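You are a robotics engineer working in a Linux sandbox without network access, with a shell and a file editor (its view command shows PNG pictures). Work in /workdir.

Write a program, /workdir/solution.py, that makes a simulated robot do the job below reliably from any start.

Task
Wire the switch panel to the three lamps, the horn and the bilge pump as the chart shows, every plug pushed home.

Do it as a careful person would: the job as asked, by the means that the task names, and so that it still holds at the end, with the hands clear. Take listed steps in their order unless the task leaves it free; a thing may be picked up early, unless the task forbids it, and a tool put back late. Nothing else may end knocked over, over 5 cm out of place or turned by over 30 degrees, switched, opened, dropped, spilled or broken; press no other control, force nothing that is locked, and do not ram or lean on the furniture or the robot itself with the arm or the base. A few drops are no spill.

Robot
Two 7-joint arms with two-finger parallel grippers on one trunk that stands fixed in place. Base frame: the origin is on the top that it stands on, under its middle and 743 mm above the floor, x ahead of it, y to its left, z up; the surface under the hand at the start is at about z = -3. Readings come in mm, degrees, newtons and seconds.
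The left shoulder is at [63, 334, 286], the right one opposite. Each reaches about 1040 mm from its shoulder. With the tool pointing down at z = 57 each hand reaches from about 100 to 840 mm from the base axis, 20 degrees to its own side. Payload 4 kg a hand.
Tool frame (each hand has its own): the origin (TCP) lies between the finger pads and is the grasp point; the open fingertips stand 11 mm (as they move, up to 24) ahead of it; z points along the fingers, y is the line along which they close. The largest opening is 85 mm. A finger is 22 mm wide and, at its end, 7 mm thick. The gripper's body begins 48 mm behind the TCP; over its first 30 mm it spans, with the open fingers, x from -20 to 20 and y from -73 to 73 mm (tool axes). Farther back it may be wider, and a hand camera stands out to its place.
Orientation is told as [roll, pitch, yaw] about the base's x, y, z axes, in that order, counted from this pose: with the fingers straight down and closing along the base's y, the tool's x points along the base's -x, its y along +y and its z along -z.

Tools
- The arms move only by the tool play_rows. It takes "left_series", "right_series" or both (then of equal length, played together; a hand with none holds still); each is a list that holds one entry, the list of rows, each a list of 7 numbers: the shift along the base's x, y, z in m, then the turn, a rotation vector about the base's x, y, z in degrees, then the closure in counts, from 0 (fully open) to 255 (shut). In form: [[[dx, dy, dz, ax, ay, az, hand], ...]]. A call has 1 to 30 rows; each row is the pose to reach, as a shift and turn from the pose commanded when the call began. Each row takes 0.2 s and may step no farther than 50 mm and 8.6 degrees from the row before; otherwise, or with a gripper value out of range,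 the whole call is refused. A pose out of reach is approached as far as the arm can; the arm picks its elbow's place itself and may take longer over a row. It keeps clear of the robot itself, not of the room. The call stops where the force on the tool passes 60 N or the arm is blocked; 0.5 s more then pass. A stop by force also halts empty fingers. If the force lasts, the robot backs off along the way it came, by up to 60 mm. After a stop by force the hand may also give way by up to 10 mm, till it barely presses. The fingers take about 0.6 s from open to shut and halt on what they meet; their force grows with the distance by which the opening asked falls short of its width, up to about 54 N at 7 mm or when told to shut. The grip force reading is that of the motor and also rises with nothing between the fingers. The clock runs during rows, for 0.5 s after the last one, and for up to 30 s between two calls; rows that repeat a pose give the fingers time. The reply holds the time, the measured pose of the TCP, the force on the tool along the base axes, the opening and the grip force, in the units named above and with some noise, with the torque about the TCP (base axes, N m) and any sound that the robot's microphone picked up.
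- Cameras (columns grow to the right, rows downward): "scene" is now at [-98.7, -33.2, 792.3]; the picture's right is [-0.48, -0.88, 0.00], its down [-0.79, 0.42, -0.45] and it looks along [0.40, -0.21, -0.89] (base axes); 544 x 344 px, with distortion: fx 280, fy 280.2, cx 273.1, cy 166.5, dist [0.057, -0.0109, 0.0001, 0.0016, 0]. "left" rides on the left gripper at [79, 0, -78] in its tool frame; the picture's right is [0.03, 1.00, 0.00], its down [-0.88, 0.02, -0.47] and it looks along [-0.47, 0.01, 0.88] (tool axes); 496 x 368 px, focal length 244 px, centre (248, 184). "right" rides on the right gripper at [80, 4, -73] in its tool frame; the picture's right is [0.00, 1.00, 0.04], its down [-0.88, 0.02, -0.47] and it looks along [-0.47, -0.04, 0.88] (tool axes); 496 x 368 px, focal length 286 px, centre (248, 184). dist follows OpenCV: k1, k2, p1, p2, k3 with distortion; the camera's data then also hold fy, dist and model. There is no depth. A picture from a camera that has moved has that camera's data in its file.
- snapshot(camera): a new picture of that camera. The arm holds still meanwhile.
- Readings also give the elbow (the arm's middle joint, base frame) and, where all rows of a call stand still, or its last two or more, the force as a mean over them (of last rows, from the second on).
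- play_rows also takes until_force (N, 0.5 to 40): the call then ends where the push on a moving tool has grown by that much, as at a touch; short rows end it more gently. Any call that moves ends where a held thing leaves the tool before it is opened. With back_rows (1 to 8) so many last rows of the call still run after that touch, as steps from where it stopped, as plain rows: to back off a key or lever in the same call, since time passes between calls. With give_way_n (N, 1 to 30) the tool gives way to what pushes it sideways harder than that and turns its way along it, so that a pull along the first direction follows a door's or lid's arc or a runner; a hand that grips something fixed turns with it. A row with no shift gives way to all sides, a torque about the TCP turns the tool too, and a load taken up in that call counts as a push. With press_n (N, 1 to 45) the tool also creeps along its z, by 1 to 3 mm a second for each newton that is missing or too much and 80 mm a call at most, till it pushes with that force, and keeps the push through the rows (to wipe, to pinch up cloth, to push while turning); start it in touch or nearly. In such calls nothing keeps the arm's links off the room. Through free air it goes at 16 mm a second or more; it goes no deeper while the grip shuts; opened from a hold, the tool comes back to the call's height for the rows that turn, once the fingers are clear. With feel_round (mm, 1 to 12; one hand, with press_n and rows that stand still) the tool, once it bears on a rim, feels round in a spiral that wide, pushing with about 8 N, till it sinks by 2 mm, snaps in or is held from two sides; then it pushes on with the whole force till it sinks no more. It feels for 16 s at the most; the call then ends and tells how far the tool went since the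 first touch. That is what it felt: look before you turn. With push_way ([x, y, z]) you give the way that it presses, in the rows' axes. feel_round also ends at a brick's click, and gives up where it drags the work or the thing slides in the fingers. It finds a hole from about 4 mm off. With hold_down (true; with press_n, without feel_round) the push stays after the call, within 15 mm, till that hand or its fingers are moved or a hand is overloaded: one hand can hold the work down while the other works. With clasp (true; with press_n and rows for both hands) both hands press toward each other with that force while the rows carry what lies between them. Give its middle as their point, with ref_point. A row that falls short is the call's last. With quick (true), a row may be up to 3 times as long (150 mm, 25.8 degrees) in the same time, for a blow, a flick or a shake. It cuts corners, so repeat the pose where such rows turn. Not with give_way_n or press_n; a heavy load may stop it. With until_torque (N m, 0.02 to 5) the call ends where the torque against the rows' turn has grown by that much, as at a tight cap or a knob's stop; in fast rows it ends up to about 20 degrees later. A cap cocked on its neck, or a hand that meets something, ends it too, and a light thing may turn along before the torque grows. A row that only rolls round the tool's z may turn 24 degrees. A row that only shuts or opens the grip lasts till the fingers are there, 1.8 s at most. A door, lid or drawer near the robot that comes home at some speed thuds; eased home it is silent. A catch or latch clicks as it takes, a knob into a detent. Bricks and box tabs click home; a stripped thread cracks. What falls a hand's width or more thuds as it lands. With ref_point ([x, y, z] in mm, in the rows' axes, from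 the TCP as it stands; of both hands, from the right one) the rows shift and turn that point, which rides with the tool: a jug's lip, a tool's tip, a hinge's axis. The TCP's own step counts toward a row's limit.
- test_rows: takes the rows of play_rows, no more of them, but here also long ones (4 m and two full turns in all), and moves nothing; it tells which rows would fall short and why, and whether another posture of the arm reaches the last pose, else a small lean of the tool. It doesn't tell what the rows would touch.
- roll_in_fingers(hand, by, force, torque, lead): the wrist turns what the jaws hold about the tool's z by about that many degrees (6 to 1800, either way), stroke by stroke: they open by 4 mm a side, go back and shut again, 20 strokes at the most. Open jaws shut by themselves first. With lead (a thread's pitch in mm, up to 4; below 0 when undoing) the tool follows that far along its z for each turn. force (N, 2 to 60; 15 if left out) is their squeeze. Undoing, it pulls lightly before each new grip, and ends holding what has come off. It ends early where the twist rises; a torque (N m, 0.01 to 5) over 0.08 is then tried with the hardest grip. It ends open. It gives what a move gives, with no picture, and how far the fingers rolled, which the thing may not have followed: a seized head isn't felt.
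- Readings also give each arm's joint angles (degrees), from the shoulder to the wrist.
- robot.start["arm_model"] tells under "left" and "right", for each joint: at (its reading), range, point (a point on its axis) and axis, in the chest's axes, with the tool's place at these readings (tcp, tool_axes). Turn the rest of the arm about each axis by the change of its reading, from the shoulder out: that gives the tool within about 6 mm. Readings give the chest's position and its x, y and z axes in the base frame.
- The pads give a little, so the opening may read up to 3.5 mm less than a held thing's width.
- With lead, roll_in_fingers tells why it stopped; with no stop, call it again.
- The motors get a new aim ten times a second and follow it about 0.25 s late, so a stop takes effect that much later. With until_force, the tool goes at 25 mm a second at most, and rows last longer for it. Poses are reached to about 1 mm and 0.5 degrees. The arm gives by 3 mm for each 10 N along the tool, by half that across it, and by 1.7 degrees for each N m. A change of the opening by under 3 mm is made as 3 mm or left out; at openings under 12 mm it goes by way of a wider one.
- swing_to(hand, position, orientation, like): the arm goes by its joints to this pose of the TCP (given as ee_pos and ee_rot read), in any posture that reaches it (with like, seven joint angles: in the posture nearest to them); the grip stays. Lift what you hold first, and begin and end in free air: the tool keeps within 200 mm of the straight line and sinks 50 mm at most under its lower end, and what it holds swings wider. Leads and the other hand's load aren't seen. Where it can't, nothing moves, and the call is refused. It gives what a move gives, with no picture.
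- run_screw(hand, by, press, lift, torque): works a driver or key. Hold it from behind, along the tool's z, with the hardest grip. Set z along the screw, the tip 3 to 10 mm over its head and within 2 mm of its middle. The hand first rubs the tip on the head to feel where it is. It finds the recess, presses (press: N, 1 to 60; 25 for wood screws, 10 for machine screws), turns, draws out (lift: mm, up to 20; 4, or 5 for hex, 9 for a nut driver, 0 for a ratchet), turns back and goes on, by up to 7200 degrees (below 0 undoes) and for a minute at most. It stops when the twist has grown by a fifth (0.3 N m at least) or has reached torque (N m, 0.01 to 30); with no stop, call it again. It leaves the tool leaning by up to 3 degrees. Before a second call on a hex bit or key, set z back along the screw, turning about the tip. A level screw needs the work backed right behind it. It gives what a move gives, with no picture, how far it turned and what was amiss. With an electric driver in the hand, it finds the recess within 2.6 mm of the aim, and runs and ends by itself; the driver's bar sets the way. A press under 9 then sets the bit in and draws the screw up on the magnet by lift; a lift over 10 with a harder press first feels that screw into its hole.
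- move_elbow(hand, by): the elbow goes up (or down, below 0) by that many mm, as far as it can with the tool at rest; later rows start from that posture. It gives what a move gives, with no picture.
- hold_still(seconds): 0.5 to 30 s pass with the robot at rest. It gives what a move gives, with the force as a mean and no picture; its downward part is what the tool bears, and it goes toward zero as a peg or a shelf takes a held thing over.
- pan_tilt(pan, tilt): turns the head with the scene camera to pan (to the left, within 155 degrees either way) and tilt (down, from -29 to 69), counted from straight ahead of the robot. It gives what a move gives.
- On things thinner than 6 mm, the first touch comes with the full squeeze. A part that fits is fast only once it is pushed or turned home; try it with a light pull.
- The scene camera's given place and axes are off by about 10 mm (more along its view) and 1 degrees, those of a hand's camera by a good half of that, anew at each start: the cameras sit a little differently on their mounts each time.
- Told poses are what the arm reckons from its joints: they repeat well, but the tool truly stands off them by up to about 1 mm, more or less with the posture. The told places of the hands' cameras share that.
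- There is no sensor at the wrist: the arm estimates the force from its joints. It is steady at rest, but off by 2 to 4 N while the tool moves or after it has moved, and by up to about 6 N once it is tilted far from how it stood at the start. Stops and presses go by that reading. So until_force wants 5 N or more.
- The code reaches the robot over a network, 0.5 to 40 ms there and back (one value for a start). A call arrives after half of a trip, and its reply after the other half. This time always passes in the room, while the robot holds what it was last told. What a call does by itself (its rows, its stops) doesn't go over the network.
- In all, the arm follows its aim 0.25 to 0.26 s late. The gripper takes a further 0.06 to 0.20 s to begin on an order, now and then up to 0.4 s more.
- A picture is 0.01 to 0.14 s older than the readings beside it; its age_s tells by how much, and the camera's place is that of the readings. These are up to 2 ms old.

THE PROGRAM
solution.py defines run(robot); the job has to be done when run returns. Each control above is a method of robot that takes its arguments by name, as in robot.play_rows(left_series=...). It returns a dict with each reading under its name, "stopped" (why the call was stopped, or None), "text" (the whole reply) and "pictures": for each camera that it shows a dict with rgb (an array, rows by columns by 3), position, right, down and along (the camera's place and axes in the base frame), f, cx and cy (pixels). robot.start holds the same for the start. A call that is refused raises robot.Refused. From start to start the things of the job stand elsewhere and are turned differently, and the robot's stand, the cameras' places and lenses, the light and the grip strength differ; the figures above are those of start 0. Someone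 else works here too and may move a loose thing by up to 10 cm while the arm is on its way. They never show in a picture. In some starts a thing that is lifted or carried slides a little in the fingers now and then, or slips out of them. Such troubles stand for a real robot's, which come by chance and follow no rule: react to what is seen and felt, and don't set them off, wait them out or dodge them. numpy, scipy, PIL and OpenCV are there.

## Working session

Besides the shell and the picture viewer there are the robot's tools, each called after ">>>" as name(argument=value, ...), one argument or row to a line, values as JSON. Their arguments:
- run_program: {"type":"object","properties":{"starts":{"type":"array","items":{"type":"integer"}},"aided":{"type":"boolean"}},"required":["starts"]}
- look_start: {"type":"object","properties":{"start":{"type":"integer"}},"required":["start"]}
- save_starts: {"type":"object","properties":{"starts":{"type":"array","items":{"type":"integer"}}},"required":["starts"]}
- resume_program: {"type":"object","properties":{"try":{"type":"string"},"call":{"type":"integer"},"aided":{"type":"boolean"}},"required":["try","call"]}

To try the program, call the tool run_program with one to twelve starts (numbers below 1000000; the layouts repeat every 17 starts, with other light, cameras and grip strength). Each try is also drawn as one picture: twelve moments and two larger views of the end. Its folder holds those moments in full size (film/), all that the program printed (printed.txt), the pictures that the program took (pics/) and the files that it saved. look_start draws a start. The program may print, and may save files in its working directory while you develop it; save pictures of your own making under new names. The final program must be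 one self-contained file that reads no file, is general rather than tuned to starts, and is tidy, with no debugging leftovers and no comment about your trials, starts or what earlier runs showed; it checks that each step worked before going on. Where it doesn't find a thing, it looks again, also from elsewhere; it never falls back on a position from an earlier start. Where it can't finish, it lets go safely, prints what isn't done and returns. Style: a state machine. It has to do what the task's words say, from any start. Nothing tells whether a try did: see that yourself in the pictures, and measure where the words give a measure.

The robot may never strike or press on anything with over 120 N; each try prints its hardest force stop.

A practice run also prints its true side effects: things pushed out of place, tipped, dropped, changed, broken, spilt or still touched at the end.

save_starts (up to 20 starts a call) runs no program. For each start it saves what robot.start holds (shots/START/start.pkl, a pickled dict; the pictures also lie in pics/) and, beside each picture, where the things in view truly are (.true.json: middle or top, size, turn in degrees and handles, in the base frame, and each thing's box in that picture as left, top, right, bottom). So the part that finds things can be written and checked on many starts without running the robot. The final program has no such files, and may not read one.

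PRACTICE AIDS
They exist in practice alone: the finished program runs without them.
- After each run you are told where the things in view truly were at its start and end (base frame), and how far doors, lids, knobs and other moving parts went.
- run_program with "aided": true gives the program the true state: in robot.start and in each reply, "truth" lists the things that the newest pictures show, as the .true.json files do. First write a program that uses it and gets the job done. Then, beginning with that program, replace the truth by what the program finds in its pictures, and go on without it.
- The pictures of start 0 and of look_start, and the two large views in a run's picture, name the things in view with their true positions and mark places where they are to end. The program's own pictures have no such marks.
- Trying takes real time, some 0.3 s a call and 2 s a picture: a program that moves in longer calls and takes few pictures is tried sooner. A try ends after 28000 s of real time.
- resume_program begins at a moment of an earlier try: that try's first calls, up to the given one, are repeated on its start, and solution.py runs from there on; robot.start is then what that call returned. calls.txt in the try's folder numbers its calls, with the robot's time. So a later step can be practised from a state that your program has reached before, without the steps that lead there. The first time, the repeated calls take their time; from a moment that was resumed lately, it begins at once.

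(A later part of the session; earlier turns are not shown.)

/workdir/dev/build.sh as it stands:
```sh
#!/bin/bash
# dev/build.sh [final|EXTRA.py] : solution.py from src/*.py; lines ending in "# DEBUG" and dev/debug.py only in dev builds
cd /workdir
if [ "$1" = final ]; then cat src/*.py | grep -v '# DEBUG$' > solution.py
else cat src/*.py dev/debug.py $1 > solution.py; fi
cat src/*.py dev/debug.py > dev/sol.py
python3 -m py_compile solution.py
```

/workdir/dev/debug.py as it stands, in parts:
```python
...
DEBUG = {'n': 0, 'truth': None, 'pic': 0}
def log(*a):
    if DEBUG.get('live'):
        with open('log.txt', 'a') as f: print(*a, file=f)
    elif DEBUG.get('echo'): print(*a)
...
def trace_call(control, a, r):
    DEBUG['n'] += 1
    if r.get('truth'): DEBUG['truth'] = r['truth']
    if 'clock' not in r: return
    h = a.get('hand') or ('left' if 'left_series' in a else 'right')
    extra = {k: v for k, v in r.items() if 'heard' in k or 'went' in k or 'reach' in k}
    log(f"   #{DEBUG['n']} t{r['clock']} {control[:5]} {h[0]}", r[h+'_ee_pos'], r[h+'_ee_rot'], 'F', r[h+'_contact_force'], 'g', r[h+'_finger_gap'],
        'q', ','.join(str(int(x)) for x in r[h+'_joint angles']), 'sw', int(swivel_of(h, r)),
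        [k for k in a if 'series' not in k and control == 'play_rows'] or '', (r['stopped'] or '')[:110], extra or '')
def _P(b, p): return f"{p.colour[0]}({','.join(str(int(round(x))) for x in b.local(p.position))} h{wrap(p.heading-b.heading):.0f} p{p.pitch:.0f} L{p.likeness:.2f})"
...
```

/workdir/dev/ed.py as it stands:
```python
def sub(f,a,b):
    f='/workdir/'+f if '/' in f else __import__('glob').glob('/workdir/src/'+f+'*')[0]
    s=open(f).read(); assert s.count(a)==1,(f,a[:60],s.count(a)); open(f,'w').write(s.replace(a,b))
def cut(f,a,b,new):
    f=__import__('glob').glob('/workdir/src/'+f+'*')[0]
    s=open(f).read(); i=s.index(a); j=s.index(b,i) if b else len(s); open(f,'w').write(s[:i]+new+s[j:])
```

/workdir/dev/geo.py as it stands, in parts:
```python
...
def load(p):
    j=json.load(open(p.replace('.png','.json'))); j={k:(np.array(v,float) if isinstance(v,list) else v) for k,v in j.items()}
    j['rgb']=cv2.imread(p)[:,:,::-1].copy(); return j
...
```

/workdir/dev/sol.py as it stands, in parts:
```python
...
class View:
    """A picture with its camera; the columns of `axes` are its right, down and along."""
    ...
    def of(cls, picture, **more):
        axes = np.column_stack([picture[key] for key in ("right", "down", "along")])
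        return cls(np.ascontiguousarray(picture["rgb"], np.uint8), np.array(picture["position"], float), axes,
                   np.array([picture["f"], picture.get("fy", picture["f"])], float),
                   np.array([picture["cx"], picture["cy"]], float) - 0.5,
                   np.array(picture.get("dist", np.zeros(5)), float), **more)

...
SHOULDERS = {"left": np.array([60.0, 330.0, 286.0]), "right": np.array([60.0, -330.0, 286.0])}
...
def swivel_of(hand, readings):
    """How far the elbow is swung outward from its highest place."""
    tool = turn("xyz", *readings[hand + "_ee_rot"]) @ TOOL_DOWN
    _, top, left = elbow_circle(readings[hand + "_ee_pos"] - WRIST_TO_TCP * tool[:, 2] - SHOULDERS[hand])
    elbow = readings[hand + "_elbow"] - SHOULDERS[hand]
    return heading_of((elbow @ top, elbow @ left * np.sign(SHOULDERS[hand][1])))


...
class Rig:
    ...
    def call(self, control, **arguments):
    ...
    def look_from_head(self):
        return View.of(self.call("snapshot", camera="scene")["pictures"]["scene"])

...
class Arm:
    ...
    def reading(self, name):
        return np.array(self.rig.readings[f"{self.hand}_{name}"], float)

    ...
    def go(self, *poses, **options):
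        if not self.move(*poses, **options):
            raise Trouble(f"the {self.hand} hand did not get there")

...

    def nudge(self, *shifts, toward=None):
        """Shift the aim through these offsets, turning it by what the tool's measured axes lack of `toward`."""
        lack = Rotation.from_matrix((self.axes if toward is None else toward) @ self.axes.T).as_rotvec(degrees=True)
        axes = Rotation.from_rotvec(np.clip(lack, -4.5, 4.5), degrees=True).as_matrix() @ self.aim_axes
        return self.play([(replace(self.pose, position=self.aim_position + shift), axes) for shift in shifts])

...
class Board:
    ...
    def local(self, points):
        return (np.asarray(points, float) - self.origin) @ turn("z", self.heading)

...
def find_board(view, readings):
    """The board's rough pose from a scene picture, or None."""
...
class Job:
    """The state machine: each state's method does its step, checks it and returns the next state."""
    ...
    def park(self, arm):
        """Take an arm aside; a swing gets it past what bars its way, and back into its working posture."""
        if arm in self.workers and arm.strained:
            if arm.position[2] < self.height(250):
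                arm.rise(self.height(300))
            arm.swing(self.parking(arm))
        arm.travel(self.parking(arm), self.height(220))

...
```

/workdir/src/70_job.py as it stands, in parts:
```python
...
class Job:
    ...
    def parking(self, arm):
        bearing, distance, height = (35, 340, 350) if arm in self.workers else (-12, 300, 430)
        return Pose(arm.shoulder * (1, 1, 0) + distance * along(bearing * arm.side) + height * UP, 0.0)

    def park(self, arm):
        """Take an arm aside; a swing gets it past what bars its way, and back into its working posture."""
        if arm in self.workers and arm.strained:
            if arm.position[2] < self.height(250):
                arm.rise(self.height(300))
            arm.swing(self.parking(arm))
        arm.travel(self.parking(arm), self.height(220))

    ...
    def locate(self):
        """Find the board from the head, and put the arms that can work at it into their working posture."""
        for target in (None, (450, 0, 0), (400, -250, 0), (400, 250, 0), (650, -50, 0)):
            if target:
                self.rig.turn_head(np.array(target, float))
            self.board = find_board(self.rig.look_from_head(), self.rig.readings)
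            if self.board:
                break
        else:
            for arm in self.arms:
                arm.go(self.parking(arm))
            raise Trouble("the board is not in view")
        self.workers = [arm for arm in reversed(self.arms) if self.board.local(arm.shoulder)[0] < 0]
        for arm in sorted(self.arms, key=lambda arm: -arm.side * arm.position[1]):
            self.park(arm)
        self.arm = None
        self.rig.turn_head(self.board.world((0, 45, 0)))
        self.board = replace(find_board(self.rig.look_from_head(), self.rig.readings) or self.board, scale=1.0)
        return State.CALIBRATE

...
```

```bash
cd /workdir && python3 - <<'EOF'
import pickle,glob,sys
sys.path.insert(0,'dev')
import numpy as np
import sol
np.set_printoptions(precision=0,suppress=True)
for f in sorted(glob.glob('shots/*/start.pkl'),key=lambda f:int(f.split('/')[1])%17):
    s=pickle.load(open(f,'rb')); n=int(f.split('/')[1])
    b=sol.find_board(sol.View.of(s['pictures']['scene']),s)
    print(n%17,n, (b.origin, round(b.heading), [b.local(sol.SHOULDERS[h])[0].round() for h in sol.HANDS]) if b else None, 'L',np.array(s['left_ee_pos']),np.array(s['left_elbow']),'R',np.array(s['right_ee_pos']),np.array(s['right_elbow']))
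print(s['arm_model']['right']['range'])
EOF
```

```text
0 17 (array([ 414., -116.,   -5.]), -2, [np.float64(-365.0), np.float64(-348.0)]) L [458.  38. 375.] [220. 242. 665.] R [ 522. -423.  328.] [ 261. -248.  646.]
0 51 (array([ 438., -134.,   -5.]), -1, [np.float64(-384.0), np.float64(-376.0)]) L [457.  46. 375.] [215. 246. 668.] R [ 505. -487.  267.] [ 262. -303.  654.]
0 1003 (array([ 428., -123.,   -5.]), 1, [np.float64(-362.0), np.float64(-371.0)]) L [459.   8. 376.] [228. 219. 655.] R [ 467. -458.  364.] [ 223. -259.  668.]
0 0 (array([ 407., -145.,   -5.]), 1, [np.float64(-339.0), np.float64(-350.0)]) L [460.  -8. 376.] [226. 200. 650.] R [ 495. -447.  317.] [ 242. -264.  660.]
0 34 (array([ 432., -151.,   -5.]), 0, [np.float64(-376.0), np.float64(-370.0)]) L [458.  43. 368.] [219. 247. 667.] R [ 429. -334.  274.] [ 207. -554.  611.]
1 18 (array([448.,  42.,  -5.]), 1, [np.float64(-385.0), np.float64(-393.0)]) L [440. 375. 282.] [153. 298. 695.] R [ 448. -103.  286.] [ 219. -303.  675.]
1 1 (array([448.,  29.,  -5.]), -1, [np.float64(-391.0), np.float64(-383.0)]) L [387. 250. 363.] [193. 497. 649.] R [453. -80. 335.] [ 211. -279.  675.]
2 2 (array([477., -37.,  -5.]), -84, [np.float64(-407.0), np.float64(250.0)]) L [422. 343. 350.] [203. 563. 606.] R [ 440. -134.  268.] [ 216. -330.  677.]
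2 19 (array([502., -48.,  -5.]), -84, [np.float64(-425.0), np.float64(230.0)]) L [475. 264. 355.] [219. 448. 657.] R [536. -92. 264.] [ 296. -288.  632.]
2 36 (array([470., -40.,  -5.]), -83, [np.float64(-415.0), np.float64(240.0)]) L [394. 235. 366.] [105. 356. 703.] R [ 445. -116.  287.] [ 218. -318.  676.]
2 257 (array([468., -41.,  -5.]), -84, [np.float64(-415.0), np.float64(241.0)]) L [369. 274. 326.] [153. 501. 659.] R [455. -69. 292.] [ 223. -270.  669.]
2 20011 (array([487., -38.,  -5.]), -83, [np.float64(-417.0), np.float64(238.0)]) L [406. 218. 367.] [194. 451. 666.] R [ 444. -120.  261.] [ 228. -324.  672.]
2 123456 (array([494., -29.,  -5.]), -83, [np.float64(-411.0), np.float64(244.0)]) L [494. 332. 280.] [238. 513. 620.] R [372. -54. 298.] [ 159. -269.  690.]
3 3 (array([409., -85.,  -5.]), 3, [np.float64(-328.0), np.float64(-360.0)]) L [452.  86. 265.] [233. 292. 667.] R [ 469. -275.  262.] [ 261. -508.  610.]
4 4 (array([503., -14.,  -5.]), -76, [np.float64(-443.0), np.float64(197.0)]) L [439. 320. 271.] [191. 501. 648.] R [374. -42. 333.] [ 157. -265.  690.]
5 900002 (array([404., -21.,  -5.]), 14, [np.float64(-249.0), np.float64(-409.0)]) L [450.  92. 309.] [214. 291. 676.] R [ 376. -265.  346.] [ 173. -505.  652.]
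5 5 (array([417., -14.,  -5.]), 14, [np.float64(-265.0), np.float64(-421.0)]) L [445. 115. 263.] [228. 319. 672.] R [ 457. -294.  298.] [ 233. -515.  622.]
5 99999 (array([445., -20.,  -5.]), 15, [np.float64(-281.0), np.float64(-452.0)]) L [452.  86. 298.] [227. 296. 671.] R [ 478. -259.  313.] [ 230. -451.  651.]
6 6 (array([ 384., -174.,   -5.]), -12, [np.float64(-421.0), np.float64(-284.0)]) L [453. -78. 322.] [236. 149. 623.] R [ 509. -585.  264.] [ 277. -383.  642.]
6 5004 (array([ 379., -194.,   -5.]), -12, [np.float64(-421.0), np.float64(-284.0)]) L [457. -45. 371.] [236. 173. 635.] R [ 414. -540.  313.] [ 173. -350.  691.]
7 7 (array([459., -42.,  -5.]), -10, [np.float64(-460.0), np.float64(-340.0)]) L [419. 190. 273.] [175. 356. 690.] R [ 415. -199.  368.] [ 161. -384.  691.]
8 8 (array([403.,  16.,  -5.]), -4, [np.float64(-364.0), np.float64(-318.0)]) L [386. 251. 376.] [187. 492. 653.] R [453. -78. 307.] [ 214. -274.  673.]
9 9 (array([435., -14.,  -5.]), 2, [np.float64(-363.0), np.float64(-386.0)]) L [425. 176. 334.] [163. 343. 694.] R [ 432. -158.  330.] [ 185. -346.  687.]
10 10 (array([422., -93.,  -5.]), -3, [np.float64(-386.0), np.float64(-348.0)]) L [369.  73. 371.] [140. 288. 697.] R [ 454. -298.  308.] [ 223. -510.  630.]
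11 11 (array([447.,  17.,  -5.]), -3, [np.float64(-404.0), np.float64(-367.0)]) L [498. 360. 307.] [217. 228. 663.] R [375. -33. 340.] [ 158. -258.  689.]
12 555555 (array([449., -13.,  -5.]), -2, [np.float64(-400.0), np.float64(-380.0)]) L [495. 224. 284.] [265. 434. 639.] R [ 446. -110.  272.] [ 227. -317.  672.]
12 12 (array([454., -18.,  -5.]), -2, [np.float64(-403.0), np.float64(-386.0)]) L [422. 184. 342.] [146. 326. 698.] R [ 440. -134.  324.] [ 205. -338.  681.]
13 13 (array([ 423., -116.,   -5.]), 3, [np.float64(-337.0), np.float64(-375.0)]) L [538.  72. 324.] [285. 258. 634.] R [ 462. -288.  318.] [ 223. -492.  638.]
14 14 (array([430., -73.,  -5.]), -84, [np.float64(-441.0), np.float64(215.0)]) L [474. 266. 273.] [233. 458. 647.] R [453. -80. 332.] [ 215. -283.  674.]
15 100 (array([446.,  42.,  -5.]), 2, [np.float64(-376.0), np.float64(-399.0)]) L [479. 372. 301.] [238. 572. 581.] R [373. -54. 350.] [ 149. -272.  693.]
15 15 (array([440.,  51.,  -5.]), 0, [np.float64(-378.0), np.float64(-381.0)]) L [455. 298. 291.] [184. 441. 672.] R [449. -98. 318.] [ 211. -297.  677.]
16 777001 (array([384., -64.,  -5.]), -9, [np.float64(-383.0), np.float64(-277.0)]) L [485. 246. 270.] [225. 399. 667.] R [ 435. -148.  354.] [ 182. -334.  689.]
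16 16 (array([389., -53.,  -5.]), -10, [np.float64(-389.0), np.float64(-277.0)]) L [432. 158. 263.] [206. 347. 680.] R [ 411. -206.  361.] [ 173. -411.  683.]
[[-175.0, 175.0], [-126.0, 126.0], [-175.0, 175.0], [2.0, 145.0], [-175.0, 175.0], [-117.0, 117.0], [-175.0, 175.0]]
```

```bash
cd /workdir
sed -n 1,30p dev/debug.py; for d in runs/03[0-9]_start* runs/040_start*; do s=${d##*start}; l=$((s%17)); if [ $l = 2 -o $l = 4 -o $l = 14 ] && [ -f $d/log.txt ]; then echo $d $l; grep -E '^ +#[0-9]+ t[0-9.]+ (play_|swing|move_) r' $d/log.txt | head -3 | cut -c1-170; fi; done
```

```text
import pickle as _pickle, time as _time, os as _os, dataclasses as _dc
np.set_printoptions(precision=1, suppress=True, linewidth=200)
DEBUG = {'n': 0, 'truth': None, 'pic': 0}
def log(*a):
    if DEBUG.get('live'):
        with open('log.txt', 'a') as f: print(*a, file=f)
    elif DEBUG.get('echo'): print(*a)
def plain(o):
    if _dc.is_dataclass(o): return {'__cls': type(o).__name__, **{k: plain(v) for k, v in vars(o).items()}}
    if isinstance(o, dict): return {k: plain(v) for k, v in o.items()}
    if isinstance(o, (list, tuple)): return type(o)(plain(v) for v in o)
    return o
def unplain(o):
    if isinstance(o, dict):
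        d = {k: unplain(v) for k, v in o.items() if k != '__cls'}
        if '__cls' in o:
            c = globals()[o['__cls']]; x = c.__new__(c); x.__dict__.update(d); return x
        return d
    if isinstance(o, (list, tuple)): return type(o)(unplain(v) for v in o)
    return o
def keep(tag, **k):
    if DEBUG.get('live'):
        with open('kept.pkl', 'ab') as f: _pickle.dump(plain(dict(tag=tag, n=DEBUG['n'], truth=DEBUG['truth'], **k)), f)
def kept(run):
    out = []
    with open(f'{run}/kept.pkl', 'rb') as f:
        while True:
            try: out.append(unplain(_pickle.load(f)))
            except (EOFError, _pickle.UnpicklingError): return out
runs/038_start68065 14
   #4 t15.5 play_ r [354.0, -266.7, 430.3] [-0.1, 0.0, -0.1] F [0.2, 0.9, 0.6] g 85.3 q 13,-1,1,85,0,96,167 sw 1   
runs/038_start68070 2
   #4 t20.5 play_ r [353.7, -266.6, 429.9] [0.0, 0.0, -0.1] F [-0.3, -1.6, 2.0] g 85.0 q 19,-1,7,85,0,96,167 sw 1   
runs/038_start68089 4
   #4 t15.4 play_ r [352.6, -268.4, 430.1] [0.1, 0.0, 0.0] F [-1.0, 0.7, -1.2] g 85.2 q 18,-2,6,86,0,96,168 sw 1   
runs/038_start69850 14
   #4 t15.3 play_ r [352.7, -267.7, 430.2] [0.2, -0.3, 0.1] F [1.3, -1.8, 1.5] g 85.1 q -22,-1,-33,85,0,95,169 sw 0   
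runs/040_start86782 14
   #4 t15.7 play_ r [353.2, -267.9, 430.4] [0.1, 0.0, 0.0] F [0.8, 0.4, -1.1] g 85.1 q 5,-1,-6,85,0,96,168 sw 1   
```

```bash
cd /workdir && python3 - <<'EOF'
p='dev/debug.py'; s=open(p).read()
if 'LEANT' not in s:
    s=s.replace("""    if 'clock' not in r: return
    h = a.get""","""    if 'clock' not in r: return
    for line in r['text'].splitlines():
        if not _re.match(r'(clock|left_|right_|chest |head pan|stops so far|stopped|heard|(left|right) joints allow)', line):
            log(' TEXT', f"#{DEBUG['n']}", line[:200])
            if 'lean' in line and DEBUG.get('live'): print('LEANT', DEBUG['n'], line[:100])
    h = a.get""").replace("import pickle as _pickle,","import re as _re, pickle as _pickle,")
    open(p,'w').write(s)
EOF
cat > dev/exp_stuck.py <<'EOF'

def run(robot):
    DEBUG['live'] = True
    robot.start['pictures'] = {h: robot.snapshot(camera=h)['pictures'][h] for h in ('left', 'scene', 'right')}
    job = Job(robot); rig = job.rig; arm = job.arms[1]
    def show(): print(arm.position, arm.reading('joint angles'), arm.reading('elbow'), swivel_of('right', rig.readings))
    show()
    job.board = find_board(rig.look_from_head(), rig.readings)
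    job.workers = [job.arms[0]]
    rig.call('move_elbow', hand='right', by=150.0); show()
    try: rig.call('move_elbow', hand='right', by=150.0); show()
    except Trouble as t: print(t)
    try:
        job.park(arm)
    except Trouble as t:
        print(t, rig.readings['stopped'])
    show()
EOF
dev/build.sh dev/exp_stuck.py
```

```text
(no output)
```

>>> resume_program(
  try="041_start170133",
  call=3,
)

```text
start 170133: the program ran to its end; ended at 23 s after 7 calls; force stops 0; side effects: none; picture: runs/043_start170133/film.png
truly, at the start (base frame, mm): red lead middle [515.0, 113.0, -1.0]; red plug middle [595.0, 58.0, 1.0], turned -143.0 degrees; red plug middle [570.0, 29.0, 3.0], turned -153.0 degrees; yellow lead middle [781.0, 232.0, -3.0]; yellow plug middle [741.0, 141.0, 1.0], turned 135.0 degrees; yellow plug middle [686.0, 170.0, 1.0], turned 136.0 degrees; white lead middle [296.0, 82.0, -2.0]; white plug middle [395.0, 33.0, 1.0], turned -131.0 degrees; white plug middle [346.0, -11.0, 1.0], turned -128.0 degrees; brown lead middle [211.0, 82.0, -3.0]; brown plug middle [255.0, -12.0, 1.0], turned -171.0 degrees; brown plug middle [196.0, -27.0, 1.0], turned -179.0 degrees; green lead middle [458.0, 86.0, -2.0]; green plug middle [503.0, -10.0, 1.0], turned -153.0 degrees; green plug middle [436.0, -18.0, 1.0], turned 179.0 degrees; wiring chart middle [551.0, -272.0, 155.0], turned -174.0 degrees
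truly, at the end (base frame, mm): red lead middle [515.0, 113.0, -1.0]; red plug middle [595.0, 58.0, 1.0], turned -143.0 degrees; red plug middle [570.0, 29.0, 3.0], turned -153.0 degrees; yellow lead middle [781.0, 232.0, -3.0]; yellow plug middle [741.0, 141.0, 1.0], turned 135.0 degrees; yellow plug middle [686.0, 170.0, 1.0], turned 136.0 degrees; white lead middle [296.0, 82.0, -2.0]; white plug middle [395.0, 33.0, 1.0], turned -131.0 degrees; white plug middle [346.0, -11.0, 1.0], turned -128.0 degrees; brown lead middle [211.0, 82.0, -3.0]; brown plug middle [255.0, -12.0, 1.0], turned -171.0 degrees; brown plug middle [196.0, -27.0, 1.0], turned -179.0 degrees; green lead middle [458.0, 86.0, -2.0]; green plug middle [503.0, -10.0, 1.0], turned -153.0 degrees; green plug middle [436.0, -18.0, 1.0], turned 179.0 degrees; wiring chart middle [551.0, -272.0, 155.0], turned -174.0 degrees
[453.2 -80.7 271.3] [ -5.7  39.9 -70.6  82.6  37.7  83.4 115.4] [ 323.  -366.   611.9] 45.793000033115014
[452.9 -80.7 271. ] [ 16.3  25.1 -24.4  83.5  10.6  73.5 138.4] [ 230.8 -286.1  668.1] 13.176919854970095
[453.  -80.8 271. ] [ 16.2  25.1 -24.5  83.5  10.7  73.5 138.4] [ 230.8 -286.1  668.1] 13.16521643698997
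[ 353.5 -268.1  430.4] [ -6.9  -1.4 -17.9  85.2  -0.4  96.  168.9] [  46.8 -334.   705.9] 0.2788353826681832
```

```bash
cd /workdir && python3 - <<'EOF'
import sys; sys.path.insert(0,'dev')
from ed import *
sub('20','''    def nudge(self, *shifts''','''    def tuck(self, pose):
        """Go to a pose with the elbow at its highest, where it keeps off a wall beside the arm."""
        self.rig.call("move_elbow", hand=self.hand, by=150.0)
        self.go(pose)

    def nudge(self, *shifts''')
sub('70','''        if arm in self.workers and arm.strained:
''','''        if arm not in self.workers:
            arm.tuck(self.parking(arm))
            return
        if arm.strained:
''')
sub('70','''                arm.go(self.parking(arm))
            raise''','''                arm.tuck(self.parking(arm))
            raise''')
EOF
dev/build.sh; grep -n "def park" -A14 src/70_job.py | tail -16; ls runs/041_start680166/pics | tail -8
```

```text
81-
82:    def park(self, arm):
83-        """Take an arm aside; a swing gets it past what bars its way, and back into its working posture."""
84-        if arm not in self.workers:
85-            arm.tuck(self.parking(arm))
86-            return
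87-        if arm.strained:
88-            if arm.position[2] < self.height(250):
89-                arm.rise(self.height(300))
90-            arm.swing(self.parking(arm))
91-        arm.travel(self.parking(arm), self.height(220))
92-
93-    def take_turn(self, arm):
94-        """Give the table to this arm, parking the other one."""
95-        if self.arm not in (None, arm):
96-            self.park(self.arm)
987_left.json
987_left.png
990_left.json
990_left.png
993_left.json
993_left.png
997_left.json
997_left.png
```

View /workdir/runs/041_start680166/film.png

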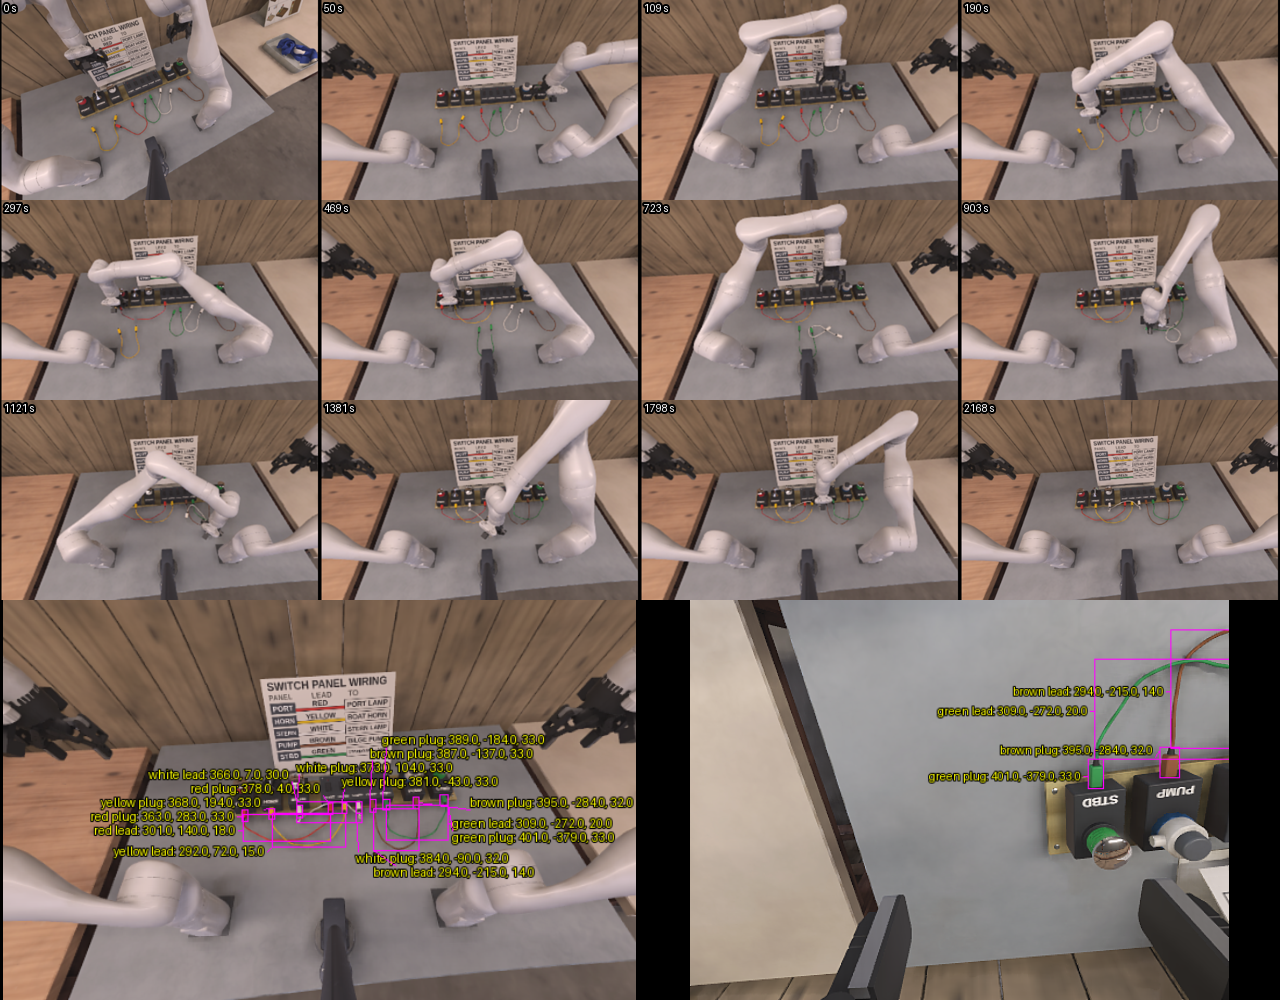

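```bash
cd /workdir && python3 - <<'EOF'
import glob,re
from PIL import Image
fs=sorted(glob.glob('runs/041_start680166/pics/*.png'),key=lambda f:int(f.split('/')[-1].split('_')[0]))
print(len(fs),fs[-6:])
ims=[Image.open(f) for f in fs[-3:-1]]
W=Image.new('RGB',(2*744,552))
for i,im in enumerate(ims): W.paste(im.resize((744,552),Image.LANCZOS),(744*i,0))
W.save('view/last.png')
EOF
ls -d runs/*_start* | sed 's/.*start//' | sort -nu | tr '\n' ' '
```

```text
197 ['runs/041_start680166/pics/1238_left.png', 'runs/041_start680166/pics/1241_left.png', 'runs/041_start680166/pics/1265_left.png', 'runs/041_start680166/pics/1267_left.png', 'runs/041_start680166/pics/1269_left.png', 'runs/041_start680166/pics/1271_left.png']
0 1 2 3 4 5 6 7 8 9 10 11 12 13 14 15 16 170 171 172 173 175 181 182 183 185 186 190 198 199 200 1003 1705 5102 5131 5140 5159 5172 5196 6807 6814 6840 8503 8528 8547 8567 8575 8586 8602 17014 20402 23831 31403 34000 42505 51001 53609 64711 68017 68040 68065 68070 68089 69802 69825 69850 69856 69881 69900 69920 75813 85009 85017 86734 86757 86782 86786 86807 86826 86844 86862 86880 86899 86916 86936 97017 108134 119017 119065 138097 153023 153189 170008 170133 209869 219221 255022 330327 340006 340190 425228 441450 510010 510198 680002 680166 850004 850373 935016 935029 
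```

View /workdir/view/last.png

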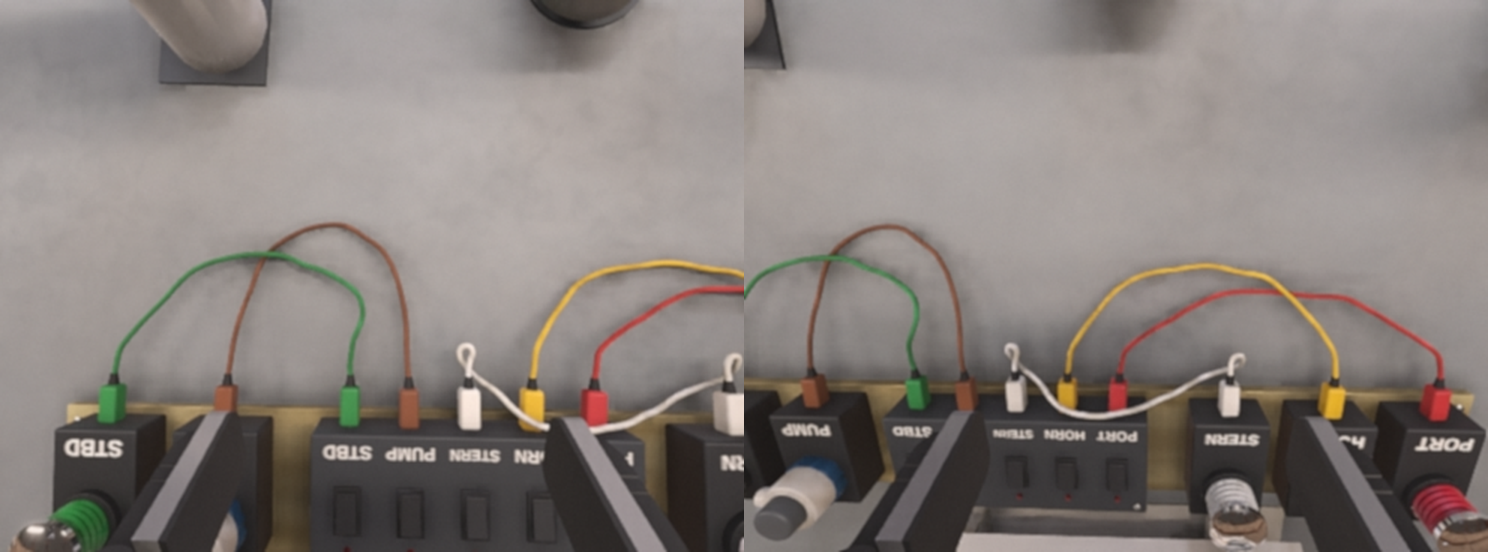

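```bash
cd /workdir && python3 -c "
import random
random.seed(44)
print([17*random.randrange(1000,58000)+l for l in (14,14,2,4,5,6,7,16,0,1,13,3)])"; grep -c DEBUG solution.py
```

```text
[472155, 596374, 620808, 798664, 977403, 146971, 213816, 439891, 267852, 339610, 49415, 267328]
39
```

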